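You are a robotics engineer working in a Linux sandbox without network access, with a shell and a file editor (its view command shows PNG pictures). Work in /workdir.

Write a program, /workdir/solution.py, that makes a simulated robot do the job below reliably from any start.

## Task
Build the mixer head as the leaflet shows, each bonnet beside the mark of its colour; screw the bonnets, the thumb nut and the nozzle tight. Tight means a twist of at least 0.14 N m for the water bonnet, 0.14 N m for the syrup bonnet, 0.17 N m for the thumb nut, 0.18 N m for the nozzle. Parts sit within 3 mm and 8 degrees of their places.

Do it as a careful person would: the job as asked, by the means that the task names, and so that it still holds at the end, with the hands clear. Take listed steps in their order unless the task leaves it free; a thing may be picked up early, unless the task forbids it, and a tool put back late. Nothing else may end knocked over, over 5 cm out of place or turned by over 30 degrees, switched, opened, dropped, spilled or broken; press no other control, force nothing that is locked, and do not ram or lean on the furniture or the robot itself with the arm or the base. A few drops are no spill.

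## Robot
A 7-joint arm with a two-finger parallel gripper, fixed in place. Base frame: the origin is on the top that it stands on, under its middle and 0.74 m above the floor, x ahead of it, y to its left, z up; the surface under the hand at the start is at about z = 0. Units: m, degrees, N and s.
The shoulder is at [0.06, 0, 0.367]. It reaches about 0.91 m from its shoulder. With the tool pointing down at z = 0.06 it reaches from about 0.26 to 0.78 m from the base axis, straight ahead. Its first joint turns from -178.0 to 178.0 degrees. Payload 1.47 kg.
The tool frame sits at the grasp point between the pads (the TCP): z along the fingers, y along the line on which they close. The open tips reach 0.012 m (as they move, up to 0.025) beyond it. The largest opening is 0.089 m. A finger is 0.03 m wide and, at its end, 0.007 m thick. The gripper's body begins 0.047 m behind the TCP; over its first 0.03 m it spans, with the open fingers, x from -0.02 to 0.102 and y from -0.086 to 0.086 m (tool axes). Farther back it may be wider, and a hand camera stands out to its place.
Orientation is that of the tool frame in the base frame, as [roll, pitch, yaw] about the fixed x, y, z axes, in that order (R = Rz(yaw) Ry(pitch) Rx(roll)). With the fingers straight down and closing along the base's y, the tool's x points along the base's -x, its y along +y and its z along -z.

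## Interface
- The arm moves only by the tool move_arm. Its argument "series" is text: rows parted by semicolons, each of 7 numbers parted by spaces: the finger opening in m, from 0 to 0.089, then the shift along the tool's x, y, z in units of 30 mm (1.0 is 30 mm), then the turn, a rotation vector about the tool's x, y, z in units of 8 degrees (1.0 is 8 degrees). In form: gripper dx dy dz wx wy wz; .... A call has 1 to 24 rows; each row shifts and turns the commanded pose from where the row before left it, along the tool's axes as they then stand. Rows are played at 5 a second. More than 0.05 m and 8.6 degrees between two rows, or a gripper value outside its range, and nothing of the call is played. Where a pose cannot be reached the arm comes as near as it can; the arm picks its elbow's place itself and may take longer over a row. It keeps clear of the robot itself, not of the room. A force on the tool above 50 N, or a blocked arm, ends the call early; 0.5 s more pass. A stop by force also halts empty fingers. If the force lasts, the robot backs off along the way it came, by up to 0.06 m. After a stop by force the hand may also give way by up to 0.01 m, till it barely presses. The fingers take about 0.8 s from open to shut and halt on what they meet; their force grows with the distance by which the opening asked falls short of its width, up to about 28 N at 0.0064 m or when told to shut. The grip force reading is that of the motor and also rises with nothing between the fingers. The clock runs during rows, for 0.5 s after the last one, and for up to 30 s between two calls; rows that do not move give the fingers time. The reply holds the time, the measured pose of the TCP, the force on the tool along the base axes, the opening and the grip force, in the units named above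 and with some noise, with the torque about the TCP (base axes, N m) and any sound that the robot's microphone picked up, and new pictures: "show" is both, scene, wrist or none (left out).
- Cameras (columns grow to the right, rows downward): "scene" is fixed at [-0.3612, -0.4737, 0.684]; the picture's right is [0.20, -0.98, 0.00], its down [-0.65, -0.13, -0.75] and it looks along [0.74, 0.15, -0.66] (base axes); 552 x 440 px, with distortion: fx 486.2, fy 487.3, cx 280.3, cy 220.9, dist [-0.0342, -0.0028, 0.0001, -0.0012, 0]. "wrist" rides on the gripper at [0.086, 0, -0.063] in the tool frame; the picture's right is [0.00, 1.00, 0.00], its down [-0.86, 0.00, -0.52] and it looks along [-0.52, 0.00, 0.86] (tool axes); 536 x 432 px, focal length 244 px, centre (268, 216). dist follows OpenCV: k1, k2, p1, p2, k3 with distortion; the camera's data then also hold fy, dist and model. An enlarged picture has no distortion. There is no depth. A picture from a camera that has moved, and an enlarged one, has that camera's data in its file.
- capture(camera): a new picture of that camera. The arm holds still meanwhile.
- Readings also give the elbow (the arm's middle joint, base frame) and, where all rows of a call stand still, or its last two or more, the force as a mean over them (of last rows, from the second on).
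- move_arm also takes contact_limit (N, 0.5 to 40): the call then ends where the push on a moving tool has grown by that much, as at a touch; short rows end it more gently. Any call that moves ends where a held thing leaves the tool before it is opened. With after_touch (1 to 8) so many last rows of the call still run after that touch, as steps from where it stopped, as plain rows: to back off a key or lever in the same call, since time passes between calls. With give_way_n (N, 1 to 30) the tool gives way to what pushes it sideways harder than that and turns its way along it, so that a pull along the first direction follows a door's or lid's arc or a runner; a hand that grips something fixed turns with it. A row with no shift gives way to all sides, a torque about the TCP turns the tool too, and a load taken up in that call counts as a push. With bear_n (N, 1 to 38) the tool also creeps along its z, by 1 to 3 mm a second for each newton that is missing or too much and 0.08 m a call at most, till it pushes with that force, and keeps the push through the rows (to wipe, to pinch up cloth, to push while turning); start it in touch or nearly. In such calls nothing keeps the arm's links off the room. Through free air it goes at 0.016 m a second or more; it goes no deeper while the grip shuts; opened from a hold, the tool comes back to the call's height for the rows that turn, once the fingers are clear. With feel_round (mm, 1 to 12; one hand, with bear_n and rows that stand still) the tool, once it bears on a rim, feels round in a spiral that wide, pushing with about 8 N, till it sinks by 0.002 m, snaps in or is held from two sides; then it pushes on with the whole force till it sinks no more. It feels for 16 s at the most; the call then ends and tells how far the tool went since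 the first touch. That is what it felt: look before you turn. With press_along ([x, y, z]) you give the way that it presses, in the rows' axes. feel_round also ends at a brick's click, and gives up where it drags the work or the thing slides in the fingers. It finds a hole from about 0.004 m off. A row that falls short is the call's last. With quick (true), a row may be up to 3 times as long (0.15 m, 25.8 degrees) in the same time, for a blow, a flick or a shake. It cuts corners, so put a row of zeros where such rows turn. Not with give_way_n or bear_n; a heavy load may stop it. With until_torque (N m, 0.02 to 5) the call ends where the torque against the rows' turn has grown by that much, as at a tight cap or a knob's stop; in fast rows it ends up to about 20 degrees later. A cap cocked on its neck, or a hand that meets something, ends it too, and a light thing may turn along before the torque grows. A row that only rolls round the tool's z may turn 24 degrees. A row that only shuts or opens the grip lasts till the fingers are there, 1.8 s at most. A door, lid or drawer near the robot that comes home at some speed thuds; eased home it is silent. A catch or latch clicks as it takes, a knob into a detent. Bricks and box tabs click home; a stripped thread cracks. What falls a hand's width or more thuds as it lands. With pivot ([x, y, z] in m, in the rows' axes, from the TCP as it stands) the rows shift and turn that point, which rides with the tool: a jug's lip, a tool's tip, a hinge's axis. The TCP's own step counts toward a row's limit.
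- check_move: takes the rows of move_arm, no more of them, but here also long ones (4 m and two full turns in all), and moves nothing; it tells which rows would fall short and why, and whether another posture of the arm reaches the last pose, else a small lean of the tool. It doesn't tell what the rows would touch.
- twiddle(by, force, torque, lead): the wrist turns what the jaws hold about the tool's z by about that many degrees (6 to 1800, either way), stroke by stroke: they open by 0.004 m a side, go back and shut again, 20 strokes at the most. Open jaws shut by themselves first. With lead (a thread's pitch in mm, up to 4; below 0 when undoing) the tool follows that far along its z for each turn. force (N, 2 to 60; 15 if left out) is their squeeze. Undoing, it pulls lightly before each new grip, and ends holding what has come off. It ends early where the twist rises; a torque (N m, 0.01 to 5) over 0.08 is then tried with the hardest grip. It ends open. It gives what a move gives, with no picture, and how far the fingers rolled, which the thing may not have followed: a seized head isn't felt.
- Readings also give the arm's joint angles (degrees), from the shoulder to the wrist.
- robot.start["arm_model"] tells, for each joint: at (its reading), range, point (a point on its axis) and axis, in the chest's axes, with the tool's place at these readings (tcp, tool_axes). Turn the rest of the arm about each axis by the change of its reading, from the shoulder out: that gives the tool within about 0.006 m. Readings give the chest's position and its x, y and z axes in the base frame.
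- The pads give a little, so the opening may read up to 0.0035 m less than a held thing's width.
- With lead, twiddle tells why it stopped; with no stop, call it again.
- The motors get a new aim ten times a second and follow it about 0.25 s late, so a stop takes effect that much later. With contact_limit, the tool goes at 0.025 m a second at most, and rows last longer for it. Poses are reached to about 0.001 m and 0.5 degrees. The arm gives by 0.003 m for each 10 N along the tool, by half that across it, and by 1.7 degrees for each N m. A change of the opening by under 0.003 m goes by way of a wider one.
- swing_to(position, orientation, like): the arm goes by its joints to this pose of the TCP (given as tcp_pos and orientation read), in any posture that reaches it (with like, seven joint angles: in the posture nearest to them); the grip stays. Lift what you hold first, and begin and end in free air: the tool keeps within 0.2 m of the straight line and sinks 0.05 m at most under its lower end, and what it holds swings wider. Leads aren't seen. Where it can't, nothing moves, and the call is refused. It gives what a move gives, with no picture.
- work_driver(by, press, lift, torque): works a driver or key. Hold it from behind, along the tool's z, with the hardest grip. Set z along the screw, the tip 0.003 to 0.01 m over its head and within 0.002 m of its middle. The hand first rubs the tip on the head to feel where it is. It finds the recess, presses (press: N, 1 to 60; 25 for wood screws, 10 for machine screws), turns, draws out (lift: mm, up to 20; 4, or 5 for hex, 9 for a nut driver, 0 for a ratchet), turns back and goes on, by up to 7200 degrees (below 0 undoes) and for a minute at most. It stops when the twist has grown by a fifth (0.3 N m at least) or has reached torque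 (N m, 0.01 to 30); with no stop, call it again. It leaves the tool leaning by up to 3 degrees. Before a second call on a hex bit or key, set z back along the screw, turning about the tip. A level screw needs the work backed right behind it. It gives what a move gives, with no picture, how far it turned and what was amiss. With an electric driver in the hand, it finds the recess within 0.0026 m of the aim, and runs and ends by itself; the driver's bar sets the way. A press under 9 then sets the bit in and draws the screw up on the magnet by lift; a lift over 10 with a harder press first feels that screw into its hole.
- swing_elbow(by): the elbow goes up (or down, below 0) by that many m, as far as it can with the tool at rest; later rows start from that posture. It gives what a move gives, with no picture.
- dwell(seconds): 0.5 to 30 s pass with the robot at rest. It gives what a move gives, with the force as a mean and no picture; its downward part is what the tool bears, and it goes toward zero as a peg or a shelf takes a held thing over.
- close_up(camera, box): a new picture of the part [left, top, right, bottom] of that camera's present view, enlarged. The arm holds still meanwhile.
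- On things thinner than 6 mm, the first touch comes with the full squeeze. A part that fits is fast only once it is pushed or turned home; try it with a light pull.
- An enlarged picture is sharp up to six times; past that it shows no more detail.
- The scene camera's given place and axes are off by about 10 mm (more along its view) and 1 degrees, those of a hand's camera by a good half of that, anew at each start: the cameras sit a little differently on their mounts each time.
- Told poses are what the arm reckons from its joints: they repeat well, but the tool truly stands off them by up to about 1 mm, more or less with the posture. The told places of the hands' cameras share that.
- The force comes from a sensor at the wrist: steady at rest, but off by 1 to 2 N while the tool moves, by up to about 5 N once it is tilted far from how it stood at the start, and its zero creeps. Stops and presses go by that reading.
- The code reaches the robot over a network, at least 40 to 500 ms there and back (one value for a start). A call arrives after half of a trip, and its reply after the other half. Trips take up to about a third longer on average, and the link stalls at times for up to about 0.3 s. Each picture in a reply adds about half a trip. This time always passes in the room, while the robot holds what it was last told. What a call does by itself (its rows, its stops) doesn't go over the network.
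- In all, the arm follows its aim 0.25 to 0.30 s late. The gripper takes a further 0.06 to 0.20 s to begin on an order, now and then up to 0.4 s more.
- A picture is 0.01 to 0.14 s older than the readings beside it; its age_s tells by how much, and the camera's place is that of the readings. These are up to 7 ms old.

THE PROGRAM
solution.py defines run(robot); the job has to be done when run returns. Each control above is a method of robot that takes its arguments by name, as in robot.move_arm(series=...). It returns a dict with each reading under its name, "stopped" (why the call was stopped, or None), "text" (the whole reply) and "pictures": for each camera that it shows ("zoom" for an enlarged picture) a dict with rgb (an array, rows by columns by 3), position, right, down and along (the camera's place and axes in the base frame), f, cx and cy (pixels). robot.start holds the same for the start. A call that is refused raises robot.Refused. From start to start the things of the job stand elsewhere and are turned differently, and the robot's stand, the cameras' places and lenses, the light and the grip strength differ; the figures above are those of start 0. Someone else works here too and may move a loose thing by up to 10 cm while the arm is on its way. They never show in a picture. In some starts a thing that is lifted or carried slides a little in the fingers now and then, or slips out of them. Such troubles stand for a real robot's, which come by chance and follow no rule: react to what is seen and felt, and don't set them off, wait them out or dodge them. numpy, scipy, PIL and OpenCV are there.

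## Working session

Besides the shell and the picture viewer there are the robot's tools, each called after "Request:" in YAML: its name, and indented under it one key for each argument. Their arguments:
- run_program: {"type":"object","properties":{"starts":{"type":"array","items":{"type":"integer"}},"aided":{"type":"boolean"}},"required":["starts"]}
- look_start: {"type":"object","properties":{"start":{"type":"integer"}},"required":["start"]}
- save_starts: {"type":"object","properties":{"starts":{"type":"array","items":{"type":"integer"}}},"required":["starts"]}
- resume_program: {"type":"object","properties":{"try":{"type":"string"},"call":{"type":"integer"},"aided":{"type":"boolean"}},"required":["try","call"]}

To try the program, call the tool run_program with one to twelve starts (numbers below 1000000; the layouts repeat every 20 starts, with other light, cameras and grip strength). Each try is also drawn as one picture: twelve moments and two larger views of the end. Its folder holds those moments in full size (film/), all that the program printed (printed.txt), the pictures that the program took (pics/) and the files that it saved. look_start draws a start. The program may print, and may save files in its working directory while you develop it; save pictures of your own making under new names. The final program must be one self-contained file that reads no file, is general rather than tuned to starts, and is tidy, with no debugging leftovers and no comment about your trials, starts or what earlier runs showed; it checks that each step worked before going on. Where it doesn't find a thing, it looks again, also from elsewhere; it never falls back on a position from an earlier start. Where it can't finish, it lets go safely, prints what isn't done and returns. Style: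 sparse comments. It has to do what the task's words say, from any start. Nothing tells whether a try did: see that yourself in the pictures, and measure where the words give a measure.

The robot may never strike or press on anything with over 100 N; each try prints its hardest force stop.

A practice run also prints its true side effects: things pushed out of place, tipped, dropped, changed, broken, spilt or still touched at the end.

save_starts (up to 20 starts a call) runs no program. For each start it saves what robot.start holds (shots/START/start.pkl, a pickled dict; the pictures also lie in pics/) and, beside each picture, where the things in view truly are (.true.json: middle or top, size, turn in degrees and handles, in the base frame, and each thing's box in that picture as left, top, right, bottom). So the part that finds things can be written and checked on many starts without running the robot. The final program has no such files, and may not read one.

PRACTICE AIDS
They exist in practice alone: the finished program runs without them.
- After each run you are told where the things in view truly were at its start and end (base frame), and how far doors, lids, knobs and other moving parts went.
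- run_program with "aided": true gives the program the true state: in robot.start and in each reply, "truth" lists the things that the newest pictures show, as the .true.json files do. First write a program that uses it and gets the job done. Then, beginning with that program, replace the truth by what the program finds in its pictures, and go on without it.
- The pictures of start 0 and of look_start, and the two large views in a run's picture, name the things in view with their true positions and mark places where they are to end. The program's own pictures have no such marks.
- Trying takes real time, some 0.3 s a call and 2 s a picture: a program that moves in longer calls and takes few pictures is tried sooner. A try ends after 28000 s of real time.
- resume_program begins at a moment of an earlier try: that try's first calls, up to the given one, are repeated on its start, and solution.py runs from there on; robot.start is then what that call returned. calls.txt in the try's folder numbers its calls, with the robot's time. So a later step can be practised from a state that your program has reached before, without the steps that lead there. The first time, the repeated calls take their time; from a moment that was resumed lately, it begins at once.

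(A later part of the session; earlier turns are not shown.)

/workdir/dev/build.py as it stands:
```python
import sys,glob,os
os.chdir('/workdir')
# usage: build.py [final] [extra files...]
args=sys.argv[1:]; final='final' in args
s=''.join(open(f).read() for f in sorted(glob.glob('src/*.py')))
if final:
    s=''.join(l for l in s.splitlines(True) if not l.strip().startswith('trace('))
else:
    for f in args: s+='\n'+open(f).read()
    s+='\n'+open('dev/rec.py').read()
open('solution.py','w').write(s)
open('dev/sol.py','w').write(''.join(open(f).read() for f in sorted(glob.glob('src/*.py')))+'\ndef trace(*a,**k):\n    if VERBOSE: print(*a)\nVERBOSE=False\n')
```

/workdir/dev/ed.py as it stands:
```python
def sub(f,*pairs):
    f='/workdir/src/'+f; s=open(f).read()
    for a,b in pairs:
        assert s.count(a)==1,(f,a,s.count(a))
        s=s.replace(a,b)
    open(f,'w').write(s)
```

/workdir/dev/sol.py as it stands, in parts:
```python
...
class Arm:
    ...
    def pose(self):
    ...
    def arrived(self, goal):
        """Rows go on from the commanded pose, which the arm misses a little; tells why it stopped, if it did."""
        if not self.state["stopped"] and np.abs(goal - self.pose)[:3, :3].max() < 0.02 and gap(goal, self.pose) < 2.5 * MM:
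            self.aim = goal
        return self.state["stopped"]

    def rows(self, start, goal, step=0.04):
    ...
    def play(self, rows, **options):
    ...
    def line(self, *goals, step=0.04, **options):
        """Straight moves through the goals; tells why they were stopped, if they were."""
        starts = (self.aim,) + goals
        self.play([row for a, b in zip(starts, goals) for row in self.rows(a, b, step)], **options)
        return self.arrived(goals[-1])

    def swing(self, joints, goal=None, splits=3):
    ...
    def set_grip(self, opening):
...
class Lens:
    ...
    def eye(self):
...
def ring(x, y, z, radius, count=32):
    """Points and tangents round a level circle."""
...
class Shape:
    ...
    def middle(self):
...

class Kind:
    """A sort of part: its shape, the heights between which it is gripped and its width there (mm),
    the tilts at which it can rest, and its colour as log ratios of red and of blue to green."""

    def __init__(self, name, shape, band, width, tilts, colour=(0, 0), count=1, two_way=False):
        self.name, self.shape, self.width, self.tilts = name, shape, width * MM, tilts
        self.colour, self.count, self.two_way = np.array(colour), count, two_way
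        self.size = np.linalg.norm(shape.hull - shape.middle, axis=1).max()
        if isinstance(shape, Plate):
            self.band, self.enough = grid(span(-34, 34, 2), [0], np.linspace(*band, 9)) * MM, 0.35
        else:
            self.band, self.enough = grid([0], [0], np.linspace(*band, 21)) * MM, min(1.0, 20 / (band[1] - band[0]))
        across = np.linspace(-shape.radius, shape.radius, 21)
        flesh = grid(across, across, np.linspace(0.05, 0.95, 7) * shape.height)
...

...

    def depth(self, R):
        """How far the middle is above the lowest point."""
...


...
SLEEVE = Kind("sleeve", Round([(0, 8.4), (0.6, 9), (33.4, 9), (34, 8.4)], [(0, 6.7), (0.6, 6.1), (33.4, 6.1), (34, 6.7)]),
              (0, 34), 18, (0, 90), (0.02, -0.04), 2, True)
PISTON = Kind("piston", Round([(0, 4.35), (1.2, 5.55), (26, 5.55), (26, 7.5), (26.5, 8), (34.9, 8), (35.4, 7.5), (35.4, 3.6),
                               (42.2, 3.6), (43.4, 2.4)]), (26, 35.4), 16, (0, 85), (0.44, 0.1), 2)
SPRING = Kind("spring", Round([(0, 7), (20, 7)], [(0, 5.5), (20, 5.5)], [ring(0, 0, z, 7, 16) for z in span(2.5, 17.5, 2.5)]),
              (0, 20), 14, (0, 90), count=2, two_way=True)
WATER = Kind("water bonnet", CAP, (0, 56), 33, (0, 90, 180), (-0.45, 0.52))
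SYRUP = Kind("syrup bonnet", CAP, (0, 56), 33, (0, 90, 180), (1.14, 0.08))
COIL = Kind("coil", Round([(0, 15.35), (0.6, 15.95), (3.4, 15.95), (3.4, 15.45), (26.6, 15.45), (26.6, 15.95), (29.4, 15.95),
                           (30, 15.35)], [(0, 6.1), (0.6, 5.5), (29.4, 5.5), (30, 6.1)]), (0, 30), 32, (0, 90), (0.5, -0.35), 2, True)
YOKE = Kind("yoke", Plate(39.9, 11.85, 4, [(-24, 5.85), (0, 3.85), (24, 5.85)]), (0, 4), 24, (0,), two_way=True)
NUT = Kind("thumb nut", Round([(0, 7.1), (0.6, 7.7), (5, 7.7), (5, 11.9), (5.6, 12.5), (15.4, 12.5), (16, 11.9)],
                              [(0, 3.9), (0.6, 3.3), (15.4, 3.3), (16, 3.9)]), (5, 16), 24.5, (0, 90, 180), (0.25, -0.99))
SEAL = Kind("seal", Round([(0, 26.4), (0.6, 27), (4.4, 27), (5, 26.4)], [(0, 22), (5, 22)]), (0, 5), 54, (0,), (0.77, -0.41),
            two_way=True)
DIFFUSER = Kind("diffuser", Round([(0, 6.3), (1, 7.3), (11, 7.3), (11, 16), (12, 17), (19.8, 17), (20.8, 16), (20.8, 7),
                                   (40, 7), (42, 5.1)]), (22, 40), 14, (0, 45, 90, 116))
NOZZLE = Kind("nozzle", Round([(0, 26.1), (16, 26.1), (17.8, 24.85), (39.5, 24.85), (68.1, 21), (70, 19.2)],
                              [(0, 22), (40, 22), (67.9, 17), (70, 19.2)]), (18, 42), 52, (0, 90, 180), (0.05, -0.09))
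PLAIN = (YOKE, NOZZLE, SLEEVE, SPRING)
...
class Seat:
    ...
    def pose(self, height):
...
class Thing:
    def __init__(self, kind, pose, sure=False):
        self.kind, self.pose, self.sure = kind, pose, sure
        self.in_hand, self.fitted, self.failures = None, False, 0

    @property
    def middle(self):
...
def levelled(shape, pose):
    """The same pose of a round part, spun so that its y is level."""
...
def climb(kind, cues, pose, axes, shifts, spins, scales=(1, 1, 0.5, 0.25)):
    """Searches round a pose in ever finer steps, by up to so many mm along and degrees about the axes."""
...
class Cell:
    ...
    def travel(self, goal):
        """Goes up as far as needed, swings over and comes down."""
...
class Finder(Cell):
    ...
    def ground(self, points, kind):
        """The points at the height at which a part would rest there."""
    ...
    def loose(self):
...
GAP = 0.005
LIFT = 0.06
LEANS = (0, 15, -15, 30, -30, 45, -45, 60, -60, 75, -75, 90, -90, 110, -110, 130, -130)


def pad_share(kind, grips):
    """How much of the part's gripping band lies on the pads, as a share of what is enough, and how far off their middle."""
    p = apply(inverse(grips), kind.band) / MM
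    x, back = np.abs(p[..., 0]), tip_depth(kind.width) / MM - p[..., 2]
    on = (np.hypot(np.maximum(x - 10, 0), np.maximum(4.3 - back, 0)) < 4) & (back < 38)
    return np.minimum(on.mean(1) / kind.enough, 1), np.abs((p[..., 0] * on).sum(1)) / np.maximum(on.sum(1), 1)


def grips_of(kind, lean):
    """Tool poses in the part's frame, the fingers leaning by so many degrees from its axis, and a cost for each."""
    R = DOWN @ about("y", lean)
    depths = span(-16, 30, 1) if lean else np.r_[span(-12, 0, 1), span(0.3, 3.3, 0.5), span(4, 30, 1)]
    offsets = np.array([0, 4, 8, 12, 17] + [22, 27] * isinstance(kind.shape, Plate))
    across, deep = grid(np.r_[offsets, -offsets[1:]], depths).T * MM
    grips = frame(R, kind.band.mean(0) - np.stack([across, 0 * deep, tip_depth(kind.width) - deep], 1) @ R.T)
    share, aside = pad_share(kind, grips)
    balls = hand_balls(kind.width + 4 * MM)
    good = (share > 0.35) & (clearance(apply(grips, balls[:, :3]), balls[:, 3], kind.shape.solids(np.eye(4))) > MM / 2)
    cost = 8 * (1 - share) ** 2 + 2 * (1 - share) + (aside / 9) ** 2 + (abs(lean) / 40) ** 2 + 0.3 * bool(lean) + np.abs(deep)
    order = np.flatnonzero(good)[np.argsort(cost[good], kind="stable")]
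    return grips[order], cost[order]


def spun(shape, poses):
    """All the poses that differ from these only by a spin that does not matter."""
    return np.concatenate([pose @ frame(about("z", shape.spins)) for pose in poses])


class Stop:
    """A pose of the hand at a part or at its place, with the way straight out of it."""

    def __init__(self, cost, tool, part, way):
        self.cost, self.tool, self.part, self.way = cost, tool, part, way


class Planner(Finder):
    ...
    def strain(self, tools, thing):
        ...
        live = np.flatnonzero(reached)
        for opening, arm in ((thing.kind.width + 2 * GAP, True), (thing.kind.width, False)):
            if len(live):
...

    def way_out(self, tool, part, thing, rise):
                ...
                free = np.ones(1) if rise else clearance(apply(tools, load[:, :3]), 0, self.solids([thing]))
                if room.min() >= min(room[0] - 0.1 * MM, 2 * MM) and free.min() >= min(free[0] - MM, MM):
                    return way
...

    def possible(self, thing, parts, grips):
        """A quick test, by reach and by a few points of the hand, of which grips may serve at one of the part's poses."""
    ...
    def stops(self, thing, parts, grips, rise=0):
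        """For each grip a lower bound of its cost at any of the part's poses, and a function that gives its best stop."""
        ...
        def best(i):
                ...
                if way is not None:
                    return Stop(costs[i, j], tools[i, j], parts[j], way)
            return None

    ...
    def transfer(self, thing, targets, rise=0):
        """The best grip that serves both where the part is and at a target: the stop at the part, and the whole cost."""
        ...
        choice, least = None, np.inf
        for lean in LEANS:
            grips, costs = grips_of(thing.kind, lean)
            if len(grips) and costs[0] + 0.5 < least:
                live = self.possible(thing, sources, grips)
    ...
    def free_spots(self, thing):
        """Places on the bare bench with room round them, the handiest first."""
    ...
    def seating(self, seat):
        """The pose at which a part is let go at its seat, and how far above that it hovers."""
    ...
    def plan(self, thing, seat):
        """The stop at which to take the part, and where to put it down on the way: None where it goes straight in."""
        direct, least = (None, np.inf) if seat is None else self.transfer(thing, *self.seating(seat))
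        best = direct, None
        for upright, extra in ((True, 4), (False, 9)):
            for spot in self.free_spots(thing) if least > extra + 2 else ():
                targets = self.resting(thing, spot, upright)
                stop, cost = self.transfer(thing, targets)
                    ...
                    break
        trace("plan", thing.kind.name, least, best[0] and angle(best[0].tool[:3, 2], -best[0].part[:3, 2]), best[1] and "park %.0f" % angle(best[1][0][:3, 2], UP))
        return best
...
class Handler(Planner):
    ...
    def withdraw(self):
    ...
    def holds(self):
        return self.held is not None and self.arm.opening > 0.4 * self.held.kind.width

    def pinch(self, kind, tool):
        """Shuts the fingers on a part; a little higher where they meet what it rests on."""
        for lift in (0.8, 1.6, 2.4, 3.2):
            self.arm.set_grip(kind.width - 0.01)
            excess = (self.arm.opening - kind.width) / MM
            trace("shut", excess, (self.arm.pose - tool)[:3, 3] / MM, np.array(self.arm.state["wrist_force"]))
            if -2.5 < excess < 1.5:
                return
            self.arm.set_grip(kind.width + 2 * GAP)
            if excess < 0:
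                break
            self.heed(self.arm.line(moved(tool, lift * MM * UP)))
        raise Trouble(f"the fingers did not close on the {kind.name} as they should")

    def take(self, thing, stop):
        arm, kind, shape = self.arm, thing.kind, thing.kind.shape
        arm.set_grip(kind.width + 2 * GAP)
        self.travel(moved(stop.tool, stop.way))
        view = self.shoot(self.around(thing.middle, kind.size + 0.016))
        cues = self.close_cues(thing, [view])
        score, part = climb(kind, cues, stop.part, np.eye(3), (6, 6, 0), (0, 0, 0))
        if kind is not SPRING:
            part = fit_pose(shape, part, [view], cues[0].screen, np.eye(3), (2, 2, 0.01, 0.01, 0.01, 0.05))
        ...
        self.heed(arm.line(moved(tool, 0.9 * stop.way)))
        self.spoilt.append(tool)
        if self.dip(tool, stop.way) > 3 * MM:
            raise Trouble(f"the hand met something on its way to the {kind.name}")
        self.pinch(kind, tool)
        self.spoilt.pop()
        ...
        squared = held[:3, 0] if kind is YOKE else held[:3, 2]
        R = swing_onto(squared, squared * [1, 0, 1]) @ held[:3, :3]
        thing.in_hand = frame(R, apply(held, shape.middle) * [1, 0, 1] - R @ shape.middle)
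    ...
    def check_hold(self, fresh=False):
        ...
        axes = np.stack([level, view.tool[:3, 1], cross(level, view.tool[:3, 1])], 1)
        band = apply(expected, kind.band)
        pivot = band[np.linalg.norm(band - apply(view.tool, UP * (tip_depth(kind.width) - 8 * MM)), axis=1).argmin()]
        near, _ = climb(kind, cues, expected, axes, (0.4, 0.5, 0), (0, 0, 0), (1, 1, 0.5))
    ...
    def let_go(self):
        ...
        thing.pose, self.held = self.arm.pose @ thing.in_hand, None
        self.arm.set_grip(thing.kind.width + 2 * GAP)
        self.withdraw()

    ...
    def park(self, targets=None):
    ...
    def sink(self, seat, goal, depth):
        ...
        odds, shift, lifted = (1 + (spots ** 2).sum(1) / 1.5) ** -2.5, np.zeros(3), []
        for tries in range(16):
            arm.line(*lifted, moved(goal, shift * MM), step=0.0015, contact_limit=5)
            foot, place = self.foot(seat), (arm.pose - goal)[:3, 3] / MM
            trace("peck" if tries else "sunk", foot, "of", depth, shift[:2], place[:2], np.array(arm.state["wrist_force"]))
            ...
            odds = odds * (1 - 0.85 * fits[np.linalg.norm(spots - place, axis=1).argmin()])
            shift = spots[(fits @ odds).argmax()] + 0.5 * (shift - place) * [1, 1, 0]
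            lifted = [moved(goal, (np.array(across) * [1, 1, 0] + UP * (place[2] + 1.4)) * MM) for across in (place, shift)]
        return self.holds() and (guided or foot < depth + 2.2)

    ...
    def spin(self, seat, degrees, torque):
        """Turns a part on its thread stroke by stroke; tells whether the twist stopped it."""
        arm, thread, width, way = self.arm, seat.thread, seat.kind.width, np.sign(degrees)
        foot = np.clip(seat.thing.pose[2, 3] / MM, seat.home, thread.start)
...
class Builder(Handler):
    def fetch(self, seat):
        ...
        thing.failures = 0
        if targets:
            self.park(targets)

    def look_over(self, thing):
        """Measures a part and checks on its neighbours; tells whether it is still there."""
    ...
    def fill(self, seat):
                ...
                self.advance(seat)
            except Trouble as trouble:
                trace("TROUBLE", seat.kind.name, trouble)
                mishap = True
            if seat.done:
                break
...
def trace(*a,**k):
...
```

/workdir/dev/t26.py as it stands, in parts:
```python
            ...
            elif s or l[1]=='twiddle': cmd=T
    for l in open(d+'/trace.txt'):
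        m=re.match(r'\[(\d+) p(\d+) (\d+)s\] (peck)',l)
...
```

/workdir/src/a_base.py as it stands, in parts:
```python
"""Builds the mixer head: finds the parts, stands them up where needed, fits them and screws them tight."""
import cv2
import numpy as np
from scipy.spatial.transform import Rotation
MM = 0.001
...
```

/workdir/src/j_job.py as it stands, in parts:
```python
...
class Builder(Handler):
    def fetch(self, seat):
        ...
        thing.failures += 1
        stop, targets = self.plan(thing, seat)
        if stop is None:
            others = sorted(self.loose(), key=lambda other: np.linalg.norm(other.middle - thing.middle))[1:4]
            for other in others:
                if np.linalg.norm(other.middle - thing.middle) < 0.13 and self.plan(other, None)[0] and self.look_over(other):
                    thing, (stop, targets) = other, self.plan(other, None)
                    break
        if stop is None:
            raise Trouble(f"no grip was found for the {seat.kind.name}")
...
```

```bash
cd /workdir/dev && python3 - <<'EOF'
from ed import sub
import re
sub('b_arm.py',
('''        if not self.state["stopped"] and np.abs(goal - self.pose)[:3, :3].max() < 0.02 and gap(goal, self.pose) < 2.5 * MM:
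            self.aim = goal
        return self.state["stopped"]
''','''        stopped = self.state["stopped"]
        if "measured" not in (stopped or "") and np.abs(goal - self.pose)[:3, :3].max() < 0.02 and gap(goal, self.pose) < 2.5 * MM:
            self.aim = goal
        return stopped
'''),
('''        self.play([row for a, b in zip(starts, goals) for row in self.rows(a, b, step)], **options)
        return self.arrived(goals[-1])
''','''        stopped = self.play([row for a, b in zip(starts, goals) for row in self.rows(a, b, step)], **options)
        way = unit((goals[-1] - starts[-2])[:3, 3]) * bool(stopped)
        return self.arrived(moved(goals[-1], way * ((self.pose - goals[-1])[:3, 3] @ way)))
'''))
sub('f_parts.py',
('''class Kind:
    """A sort of part: its shape, the heights between which it is gripped and its width there (mm),
    the tilts at which it can rest, and its colour as log ratios of red and of blue to green."""

    def __init__(self, name, shape, band, width, tilts, colour=(0, 0), count=1, two_way=False):
        self.name, self.shape, self.width, self.tilts = name, shape, width * MM, tilts
        self.colour, self.count, self.two_way = np.array(colour), count, two_way
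        self.size = np.linalg.norm(shape.hull - shape.middle, axis=1).max()
        if isinstance(shape, Plate):
            self.band, self.enough = grid(span(-34, 34, 2), [0], np.linspace(*band, 9)) * MM, 0.35
        else:
            self.band, self.enough = grid([0], [0], np.linspace(*band, 21)) * MM, min(1.0, 20 / (band[1] - band[0]))
''','''LEANS = (0, 15, -15, 30, -30, 45, -45, 60, -60, 75, -75, 90, -90, 110, -110, 130, -130)


class Hold:
    """A way to grip a part, in mm: the width between the pads, the points half-way between them that should lie
    on them, and what share of these is enough. The fingers close along the axes' y."""

    def __init__(self, width, band, enough, axes=np.eye(3), leans=LEANS):
        self.width, self.band, self.enough, self.axes, self.leans = width * MM, band * MM, enough, axes, leans
        self.endwise = axes[1, 1] < 0.5


def holds_of(shape, bands):
    """The holds across a part, each between two heights and with its width there, and last the hold by its ends."""
    if isinstance(shape, Plate):
        (low, high, width), = bands
        return [Hold(width, grid(span(-34, 34, 2), [0], np.linspace(low, high, 9)), 0.35),
                Hold(2 * shape.hull[:, 0].max() / MM, grid([0], span(-8, 8, 2), np.linspace(low, high, 9)), 0.8, about("z", 90))]
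    holds = [Hold(width, grid([0], [0], np.linspace(low, high, 21)), min(1.0, 20 / (high - low))) for low, high, width in bands]
    rim = ring(0, 0, shape.height / 2 / MM, 0.9 * shape.outer[[0, -1], 1].min() / MM, 24)[:, :3]
    return holds + [Hold(shape.height / MM, rim, 0.5, about("x", 90), (0,))]


class Kind:
    """A sort of part: its shape, where it is gripped (best first), the tilts at which it can rest,
    and its colour as log ratios of red and of blue to green."""

    def __init__(self, name, shape, bands, tilts, colour=(0, 0), count=1, two_way=False):
        self.name, self.shape, self.holds, self.tilts = name, shape, holds_of(shape, bands), tilts
        self.colour, self.count, self.two_way = np.array(colour), count, two_way
        self.size = np.linalg.norm(shape.hull - shape.middle, axis=1).max()
'''),
('(0, 34), 18, (0, 90)','[(0, 34, 18)], (0, 90)'),
('(42.2, 3.6), (43.4, 2.4)]), (26, 35.4), 16, (0, 85)','(42.2, 3.6), (43.4, 2.4)]), [(26, 35.4, 16), (2, 24, 11.1)], (0, 85)'),
('(0, 20), 14, (0, 90)','[(0, 20, 14)], (0, 90)'),
('CAP, (0, 56), 33, (0, 90, 180), (-0.45','CAP, [(0, 56, 33)], (0, 90, 180), (-0.45'),
('CAP, (0, 56), 33, (0, 90, 180), (1.14','CAP, [(0, 56, 33)], (0, 90, 180), (1.14'),
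('(30, 6.1)]), (0, 30), 32, (0, 90)','(30, 6.1)]), [(0, 30, 32)], (0, 90)'),
('(0, 4), 24, (0,)','[(0, 4, 24)], (0,)'),
('(5, 16), 24.5, (0, 90, 180)','[(5, 16, 24.5)], (0, 90, 180)'),
('(0, 5), 54, (0,)','[(0, 5, 54)], (0,)'),
('(22, 40), 14, (0, 45','[(22, 40, 14), (12, 20, 34)], (0, 45'),
('(18, 42), 52, (0, 90','[(18, 42, 52)], (0, 90'),
('''        self.in_hand, self.fitted, self.failures = None, False, 0
''','''        self.hold, self.in_hand, self.fitted, self.failures, self.moves = kind.holds[0], None, False, 0, 0
'''))
sub('i_plan.py',
('''LEANS = (0, 15, -15, 30, -30, 45, -45, 60, -60, 75, -75, 90, -90, 110, -110, 130, -130)
''',''),
('''def pad_share(kind, grips):
    """How much of the part's gripping band lies on the pads, as a share of what is enough, and how far off their middle."""
    p = apply(inverse(grips), kind.band) / MM
    x, back = np.abs(p[..., 0]), tip_depth(kind.width) / MM - p[..., 2]
    on = (np.hypot(np.maximum(x - 10, 0), np.maximum(4.3 - back, 0)) < 4) & (back < 38)
    return np.minimum(on.mean(1) / kind.enough, 1), np.abs((p[..., 0] * on).sum(1)) / np.maximum(on.sum(1), 1)


def grips_of(kind, lean):
    """Tool poses in the part's frame, the fingers leaning by so many degrees from its axis, and a cost for each."""
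    R = DOWN @ about("y", lean)
''','''def pad_share(hold, grips):
    """How much of the band lies on the pads, as a share of what is enough, and how far off their middle.
    Where they reach only just past it, it counts for less."""
    shares = []
    for beside in (2.5, -2.5, 1.3, -1.3, 0, 0):
        p = apply(inverse(grips), hold.band + [beside * MM, 0, 0]) / MM
        x, back = np.abs(p[..., 0]), tip_depth(hold.width) / MM - p[..., 2]
        on = (np.hypot(np.maximum(x - 10, 0), np.maximum(4.3 - back, 0)) < 4) & (back < 38)
        shares.append(np.minimum(on.mean(1) / hold.enough, 1))
    return np.minimum(shares[::2], shares[1::2]).mean(0), np.abs((p[..., 0] * on).sum(1)) / np.maximum(on.sum(1), 1)


def grips_of(kind, hold, lean):
    """Tool poses in the part's frame, the fingers leaning by so many degrees from its axis, and a cost for each."""
    R = hold.axes @ DOWN @ about("y", lean)
'''),
('''kind.band.mean(0) - np.stack([across, 0 * deep, tip_depth(kind.width) - deep], 1) @ R.T)
    share, aside = pad_share(kind, grips)
    balls = hand_balls(kind.width + 4 * MM)
''','''hold.band.mean(0) - np.stack([across, 0 * deep, tip_depth(hold.width) - deep], 1) @ R.T)
    share, aside = pad_share(hold, grips)
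    balls = hand_balls(hold.width + 4 * MM)
'''),
('''    def __init__(self, cost, tool, part, way):
        self.cost, self.tool, self.part, self.way = cost, tool, part, way
''','''    def __init__(self, cost, tool, part, way, hold):
        self.cost, self.tool, self.part, self.way, self.hold = cost, tool, part, way, hold
'''),
('Stop(costs[i, j], tools[i, j], parts[j], way)','Stop(costs[i, j], tools[i, j], parts[j], way, thing.hold)'),
('free.min() >= min(free[0] - MM, MM)','free.min() >= min(free[0] - MM, -1.5 * MM)'),
('''        for lean in LEANS:
            grips, costs = grips_of(thing.kind, lean)
''','''        for lean in thing.hold.leans:
            grips, costs = grips_of(thing.kind, thing.hold, lean)
'''),
('''        direct, least = (None, np.inf) if seat is None else self.transfer(thing, *self.seating(seat))
        best = direct, None
        for upright, extra in ((True, 4), (False, 9)):
            for spot in self.free_spots(thing) if least > extra + 2 else ():
''','''        thing.hold, spots = thing.kind.holds[0], self.free_spots(thing)
        direct, least = (None, np.inf) if seat is None else self.transfer(thing, *self.seating(seat))
        best = direct, None
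        for thing.hold, upright in itertools.product(thing.kind.holds, (True, False)):
            extra = (4 if upright else 9) + (thing.hold is not thing.kind.holds[0]) + 3 * thing.moves
            for spot in spots if least > extra + 2 else ():
'''),
('''"park %.0f" % angle(best[1][0][:3, 2], UP))''','''"park %.0f" % angle(best[1][0][:3, 2], UP), best[0] and thing.kind.holds.index(best[0].hold))'''))
sub('a_base.py',('import cv2\n','import itertools\n\nimport cv2\n'))
s=open('/workdir/src/i_plan.py').read().replace('thing.kind.width','thing.hold.width'); open('/workdir/src/i_plan.py','w').write(s)
sub('j_job.py',
('0.4 * self.held.kind.width','0.4 * self.held.hold.width'),
('''    def pinch(self, kind, tool):
''','''    def pinch(self, thing, tool):
'''),
('''            self.arm.set_grip(kind.width - 0.01)
            excess = (self.arm.opening - kind.width) / MM
''','''            self.arm.set_grip(thing.hold.width - 0.01)
            excess = (self.arm.opening - thing.hold.width) / MM
'''),
('''            self.arm.set_grip(kind.width + 2 * GAP)
            if excess < 0:
''','''            self.arm.set_grip(thing.hold.width + 2 * GAP)
            if excess < 0:
'''),
('''not close on the {kind.name} as they should''','''not close on the {thing.kind.name} as they should'''),
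('''        arm, kind, shape = self.arm, thing.kind, thing.kind.shape
        arm.set_grip(kind.width + 2 * GAP)
        self.travel(moved(stop.tool, stop.way))
''','''        arm, kind, shape, thing.hold = self.arm, thing.kind, thing.kind.shape, stop.hold
        arm.set_grip(stop.hold.width + 2 * GAP)
        self.travel(moved(stop.tool, stop.way))
        self.spoilt.append(stop.tool)
'''),
('''        score, part = climb(kind, cues, stop.part, np.eye(3), (6, 6, 0), (0, 0, 0))
''','''        near, far = (climb(kind, cues, stop.part, np.eye(3), (reach, reach, 0), (0, 0, 0)) for reach in (1, 6))
        score, part = near if near[0] > 0.8 * far[0] else far
'''),
('''        self.spoilt.append(tool)
        if self.dip''','''        if self.dip'''),
('self.pinch(kind, tool)','self.pinch(thing, tool)'),
('''squared * [1, 0, 1]) @ held''','''squared * ([0, 1, 0] if stop.hold.endwise else [1, 0, 1])) @ held'''),
('band = apply(expected, kind.band)','band = apply(expected, thing.hold.band)'),
('UP * (tip_depth(kind.width) - 8 * MM)','UP * (tip_depth(thing.hold.width) - 8 * MM)'),
('''        self.arm.set_grip(thing.kind.width + 2 * GAP)
        self.withdraw()''','''        self.arm.set_grip(thing.hold.width + 2 * GAP)
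        self.withdraw()'''),
('seat.thread, seat.kind.width, np.sign','seat.thread, seat.kind.holds[0].width, np.sign'),
('''        if targets:
            self.park(targets)
''','''        if targets:
            self.park(targets)
            thing.moves += 1
'''),
('''        for tries in range(16):
            arm.line(*lifted, moved(goal, shift * MM), step=0.0015, contact_limit=5)
''','''        for tries in range(11):
            arm.line(*lifted, moved(goal, shift * MM), step=0.0015, contact_limit=8 if tries else 5)
'''),
('''            shift = spots[(fits @ odds).argmax()] + 0.5 * (shift - place) * [1, 1, 0]
            lifted = [moved(goal, (np.array(across) * [1, 1, 0] + UP * (place[2] + 1.4)) * MM) for across in (place, shift)]
''','''            last, shift = shift, spots[(fits @ odds).argmax()] + 0.6 * (shift - place) * [1, 1, 0]
            lifted = [moved(goal, (across + UP * (place[2] + 1.4)) * MM) for across in (last, shift)]
'''),
('''            except Trouble as trouble:
                trace("TROUBLE", seat.kind.name, trouble)
                mishap = True
''','''            except (Trouble, ValueError) as trouble:
                print(f"At the {seat.kind.name}: {trouble}")
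                trace("TROUBLE", seat.kind.name, trouble, repr(trouble)[:12])
                mishap = True
'''))
EOF
grep -n "kind.width\|kind.band\|\.enough" ../src/*.py; python3 build.py; cat > t27.py <<'EOF'
from state import *
import sol,time; sol.VERBOSE=True
for name,call,seat,near in (('017_start119',169,4,(.665,.075)),('017_start117',219,3,(.62,.392)),('017_start117',219,None,(.62,.41)),('017_start104',150,4,(.339,-.297))):
    r,b,S=builder(name,call); t=min(b.things,key=lambda t:np.linalg.norm(t.middle[:2]-near)); t0=time.time(); stop,tg=b.plan(t,seat and S[seat]); print(time.time()-t0, stop and (angle(stop.tool[:3,2],-UP),stop.cost,apply(stop.tool,UP*tip_depth(stop.hold.width))/MM))
EOF
OMP_NUM_THREADS=1 python3 t27.py; cat plantest.py world.py
```

```text
../src/f_parts.py:13:        self.width, self.band, self.enough, self.axes, self.leans = width * MM, band * MM, enough, axes, leans
../src/i_plan.py:17:        shares.append(np.minimum(on.mean(1) / hold.enough, 1))
plan spring 12.813557353068555 89.99999999999999 park 90 1
4.680946350097656 (np.float64(0.00011459665254114654), np.float64(1.0476034745656788), array([667.32,  75.75,   9.76]))
plan piston 10.310737253189142 89.99999999999999 park 90 2
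6.027443885803223 (np.float64(15.718393342475235), np.float64(0.30043725318914155), array([620.51, 392.2 ,   7.85]))
plan spring inf None None None
8.772775411605835 None
plan spring 8.050481886149877 89.99999999999999 None 0
3.7411468029022217 (np.float64(0.00011459665254114654), np.float64(0.06460343383701869), array([ 344.74, -289.9 ,    2.76]))
from load import *
import time,sys
exec(open('world.py').read())
tab=pickle.load(open('../tmp/truth.pkl','rb')); cal=pickle.load(open('../tmp/cal3.pkl','rb')); cal={int(n[9:]):v for n,v in cal.items()}
class FakeRobot: pass
def cell(s):
    r=FakeRobot(); r.start=pickle.load(open(f'../shots/{s}/start.pkl','rb')); c=Planner(r); c.mount,c.body=cal[s]; return c
def lean(st): return angle(st.tool[:3,2],-st.part[:3,2])
if __name__=='__main__':
  for s in map(int,sys.argv[1:]):
    c=cell(s); L=[]
    for t in tab[s]:
        if t['name'] not in [u['name'] for u in L] or t['name'] in('ceramic sleeve','flow piston','spring','solenoid coil'): L.append(t)
    rng=np.random.default_rng(s)
    from_truth(c,L,lambda t:t['yaw']-90 if t['name']!='x' else 0); t0=time.time(); out=[]
    for seat in seats():
        th=[t for t in c.things if t.kind is seat.kind and t.seat is None][0]; o=seat.kind.name[:4]+('L' if th.pose[2,2]<.5 else '')
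        for k in range(3):
            st,tg,cost=c.plan(th,seat)
            if st is None: o+=' FAIL(r%.2f)'%np.hypot(*(th.middle-SHOULDER)[:2]); break
            o+=' %s%.0f/%.1f'%('' if tg is None else 'U' if tg[0][2,2]>.5 else 'R',lean(st),cost)
            if tg is None: break
            th.pose=tg[0]
        th.pose=seat.pose(c.body,seat.home); th.seat=seat; out.append(o)
    print(s,'%.0fs'%(time.time()-t0),' | '.join(out),flush=True)
# truth -> model, for offline planner tests and aided runs
NAMES={'ceramic sleeve':SLEEVE,'flow piston':PISTON,'spring':SPRING,'solenoid coil':COIL,'coil yoke':YOKE,'nozzle seal':SEAL,'diffuser':DIFFUSER,'water bonnet':WATER,'syrup bonnet':SYRUP,'thumb nut':NUT,'nozzle':NOZZLE}
def from_truth(c,truth,axis=lambda t:t['yaw']-90):
    c.things=[]; c.furniture=body_solids(c.body)+[wall(c.body)]; leaf=leaflet_zone(c.body)
    for t in truth:
        k=NAMES.get(t['name']); p=np.array(t['centre'])
        if k:
            R=about('z',axis(t))@about('y',t['tilt']) if t['tilt'] else about('z',t['yaw'])
            c.things.append(Thing(k,frame(R,p-R@k.shape.middle)))
            if k is YOKE: c.things[-1].pose[2,3]=.02
            if k is SEAL: c.things[-1].pose[2,3]=.02
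        elif 'board' in t['name']:
            c.furniture+=(BLACK_BOARD if 'reg' in t['name'] else GREY_BOARD).solids(flat(*p[:2],t['yaw']))
        else:
            T=flat(*p[:2],t['yaw']); leaf=[block(T,(-210,210),(-97+z*.6,97),(z,z+22)) for z in range(0,265,22)]
    c.furniture+=leaf
```

```bash
cd /workdir/dev; cat > t27.py <<'EOF'
from state import *
import sol,time; sol.VERBOSE=True
r,b,S=builder('017_start117',219); t=min(b.things,key=lambda t:np.linalg.norm(t.middle[:2]-(.62,.41)))
for o in b.things:
    if np.linalg.norm(o.middle-t.middle)<.09: print(o.kind.name,o.middle/MM,o.pose[:3,2])
g,c=grips_of(t.kind,t.hold,0); src=[levelled(t.kind.shape,t.pose)]; live=b.possible(t,src,g); print(len(g),live.sum())
costs,best=b.stops(t,src,g[live]); print(np.sort(costs)[:10]); print([best(i) is not None for i in np.argsort(costs)[:10]]); print(np.c_[g[live][:14,[0,2],3]/MM,c[live][:14],costs[:14]]); print(np.flatnonzero(costs<np.inf)[:10])
EOF
OMP_NUM_THREADS=1 python3 t27.py
```

```text
piston [620.49 392.12   8.13] [-0.85  0.51  0.08]
spring [618.4 406.5  10. ] [0. 0. 1.]
245 93
[0.28 0.31 0.34 0.38 0.45 0.49 0.52 0.56 0.58 0.8 ]
[False, False, False, False, False, False, False, False, False, False]
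[[-0.   24.92  0.12   inf]
 [-0.   25.92  0.27   inf]
 [-4.   24.92  0.32   inf]
 [ 4.   24.92  0.32   inf]
 [-0.   26.92  0.46   inf]
 [-4.   25.92  0.47   inf]
 [ 4.   25.92  0.47   inf]
 [-4.   26.92  0.65   inf]
 [ 4.   26.92  0.65   inf]
 [-0.   27.92  0.68   inf]
 [ 4.   27.92  0.88   inf]
 [-4.   27.92  0.88   inf]
 [ 8.   24.92  0.91   inf]
 [-8.   24.92  0.91   inf]]
[67 68 69 70 71 72 75 76 77 78]
```

```bash
cd /workdir/dev && python3 - <<'EOF'
from ed import sub
sub('j_job.py',
('''< 0.13 and self.plan(other, None)[0] and self.look_over(other):
                    thing, (stop, targets) = other, self.plan(other, None)
                    break
''','''< 0.13 and stop is None and self.look_over(other):
                    (stop, targets), chosen = self.plan(other, None), other
'''),
('''        stop, targets = self.plan(thing, seat)
        if stop is None:
            others = sorted(self.loose(), key=lambda other: np.linalg.norm(other.middle - thing.middle))[1:4]
            for other in others:
                if np.linalg.norm(other.middle - thing.middle) < 0.13 and stop is None and self.look_over(other):
                    (stop, targets), chosen = self.plan(other, None), other
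''','''        (stop, targets), place = self.plan(thing, seat), thing.middle
        for other in sorted(self.loose(), key=lambda other: np.linalg.norm(other.middle - place))[1:4]:
            if stop is None and np.linalg.norm(other.middle - place) < 0.13 and other in self.things and self.look_over(other):
                (stop, targets), thing = self.plan(other, None), other
'''))
EOF
python3 build.py; cat > t28.py <<'EOF'
"""offline drop test: t28.py seed n"""
from state import *
import sys,re,time
rng=np.random.default_rng(int(sys.argv[1]))
names=[d.split('/')[-1] for d in sorted(glob.glob('/workdir/runs/01[57]_start*')) if len(re.findall('=====',open(d+'/trace.txt').read()))==15]
def free(b,t,pose):
    pts=np.vstack([apply(pose,t.kind.shape.hull),apply(pose,t.kind.flesh)]); return clearance(pts[None],0,b.solids([t]))[0]>-.4*MM
def solve_(b,t,seat):
    o=''
    for k in range(5):
        st,tg=b.plan(t,seat); th=t
        for other in sorted(b.loose(),key=lambda x:np.linalg.norm(x.middle-t.middle))[1:4]:
            if st is None and np.linalg.norm(other.middle-t.middle)<.13: (st,tg),th=b.plan(other,None),other
        if st is None: return o+' FAIL'
        o+=' %s%s%d/%.1f'%('n'*(th is not t),'' if tg is None else 'U' if tg[0][2,2]>.5 else 'R',th.kind.holds.index(st.hold),st.cost)
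        if tg is None: return o
        th.pose=tg[0]; th.moves+=1
    return o+' LOOP'
if __name__=='__main__':
  for it in range(int(sys.argv[2])):
    name=names[rng.integers(len(names))]; marks=[int(m) for m in re.findall(r'\[(\d+) p\d+ \d+s\] =====',open('/workdir/runs/%s/trace.txt'%name).read())]; i=rng.integers(15)
    r,b,S=builder(name,marks[i]); seat=S[i]; c=[t for t in b.loose() if t.kind is seat.kind]
    if not c: continue
    t=c[0]; k=t.kind
    for _ in range(200):
        u=rng.uniform(0,1.15); p=t.middle+min(u,1)*(seat.pose(0)[:3,3]-t.middle)+rng.normal(0,.04,3); tilt=rng.choice([x for x in k.tilts for _ in range(1 if x%180==0 else 3)]); R=about('z',rng.uniform(0,360))@about('y',tilt)
        g=b.ground(p[None],k)[0]; pose=frame(R,g+UP*k.depth(R)-R@k.shape.middle)
        if free(b,t,pose) and -.2<apply(inverse(b.body),g)[1]<.3: break
    else: continue
    if tilt%180 and k not in(NUT,DIFFUSER):
        way=R[:,1]*rng.choice([-1,1])*MM
        for _ in range(int(rng.uniform(0,150))):
            nxt=moved(pose,way)
            if not free(b,t,nxt) or apply(inverse(b.body),nxt[:3,3])[1]<-.19 or b.ground(apply(nxt,k.shape.middle)[None],k)[0,2]!=g[2]: break
            pose=nxt
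    t.pose=pose; m=apply(inverse(b.body),t.middle)/MM; t0=time.time(); d=clearance(apply(pose,k.flesh)[None],0,[s for s in b.solids([t]) if s.top>g[2]+1e-4])[0]/MM; o=solve_(b,t,seat)
    print(name[-3:],marks[i],i,k.name,tilt,m.round(),'hd %.0f'%(heading(R[:,2])-heading(b.body[:3,0])),'r%.2f'%np.hypot(*(t.middle-SHOULDER)[:2]),'d%.0f'%d,o,'%.0fs'%(time.time()-t0),flush=True)
    if 'FAIL' in o or 'LOOP' in o: pickle.dump((name,marks[i],i,pose),open('/workdir/tmp/drop_%s_%d.pkl'%(sys.argv[1],it),'wb'))
EOF
(OMP_NUM_THREADS=1 timeout 550 python3 t28.py 1 150 > ../tmp/d1.txt 2>&1 &); OMP_NUM_THREADS=1 timeout 550 python3 t28.py 2 150 > ../tmp/d2.txt 2>&1; cat ../tmp/d1.txt ../tmp/d2.txt | wc -l; grep -h "FAIL\|LOOP\|Error" ../tmp/d1.txt ../tmp/d2.txt
```

```text
254
111 439 11 thumb nut 180 [ 250. -106.    7.] hd 51 r0.41 d22  nU0/0.0 nU0/0.1 nU0/0.0 nU0/0.0 nU0/0.0 LOOP 10s
100 508 14 nozzle 180 [-15.  91.   5.] hd -3 r0.36 d4  FAIL 3s
112 507 14 nozzle 180 [136. 103.   4.] hd -184 r0.28 d24  FAIL 3s
114 493 12 seal 0 [-20.  41.  42.] hd -180 r0.51 d1  FAIL 20s
103 428 10 yoke 0 [155.  76.   2.] hd -90 r0.19 d12  FAIL 7s
111 320 8 coil 90 [14. 52. 55.] hd 37 r0.37 d-0  FAIL 23s
112 382 11 thumb nut 180 [79. 40. 47.] hd -98 r0.35 d27  nU0/0.0 FAIL 5s
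106 603 14 nozzle 180 [177. 114.   4.] hd -175 r0.64 d8  FAIL 4s
115 395 10 yoke 0 [270. -36.  14.] hd -45 r0.78 d17  nU0/0.6 FAIL 12s
102 121 3 piston 85 [-327. -201.    7.] hd -32 r0.83 d30  FAIL 2s
105 92 2 piston 85 [-176.  -41.    7.] hd -251 r0.64 d3  nU0/2.2 nU0/0.0 FAIL 15s
109 382 11 thumb nut 180 [204. 183.   7.] hd -134 r0.59 d14  FAIL 1s
```

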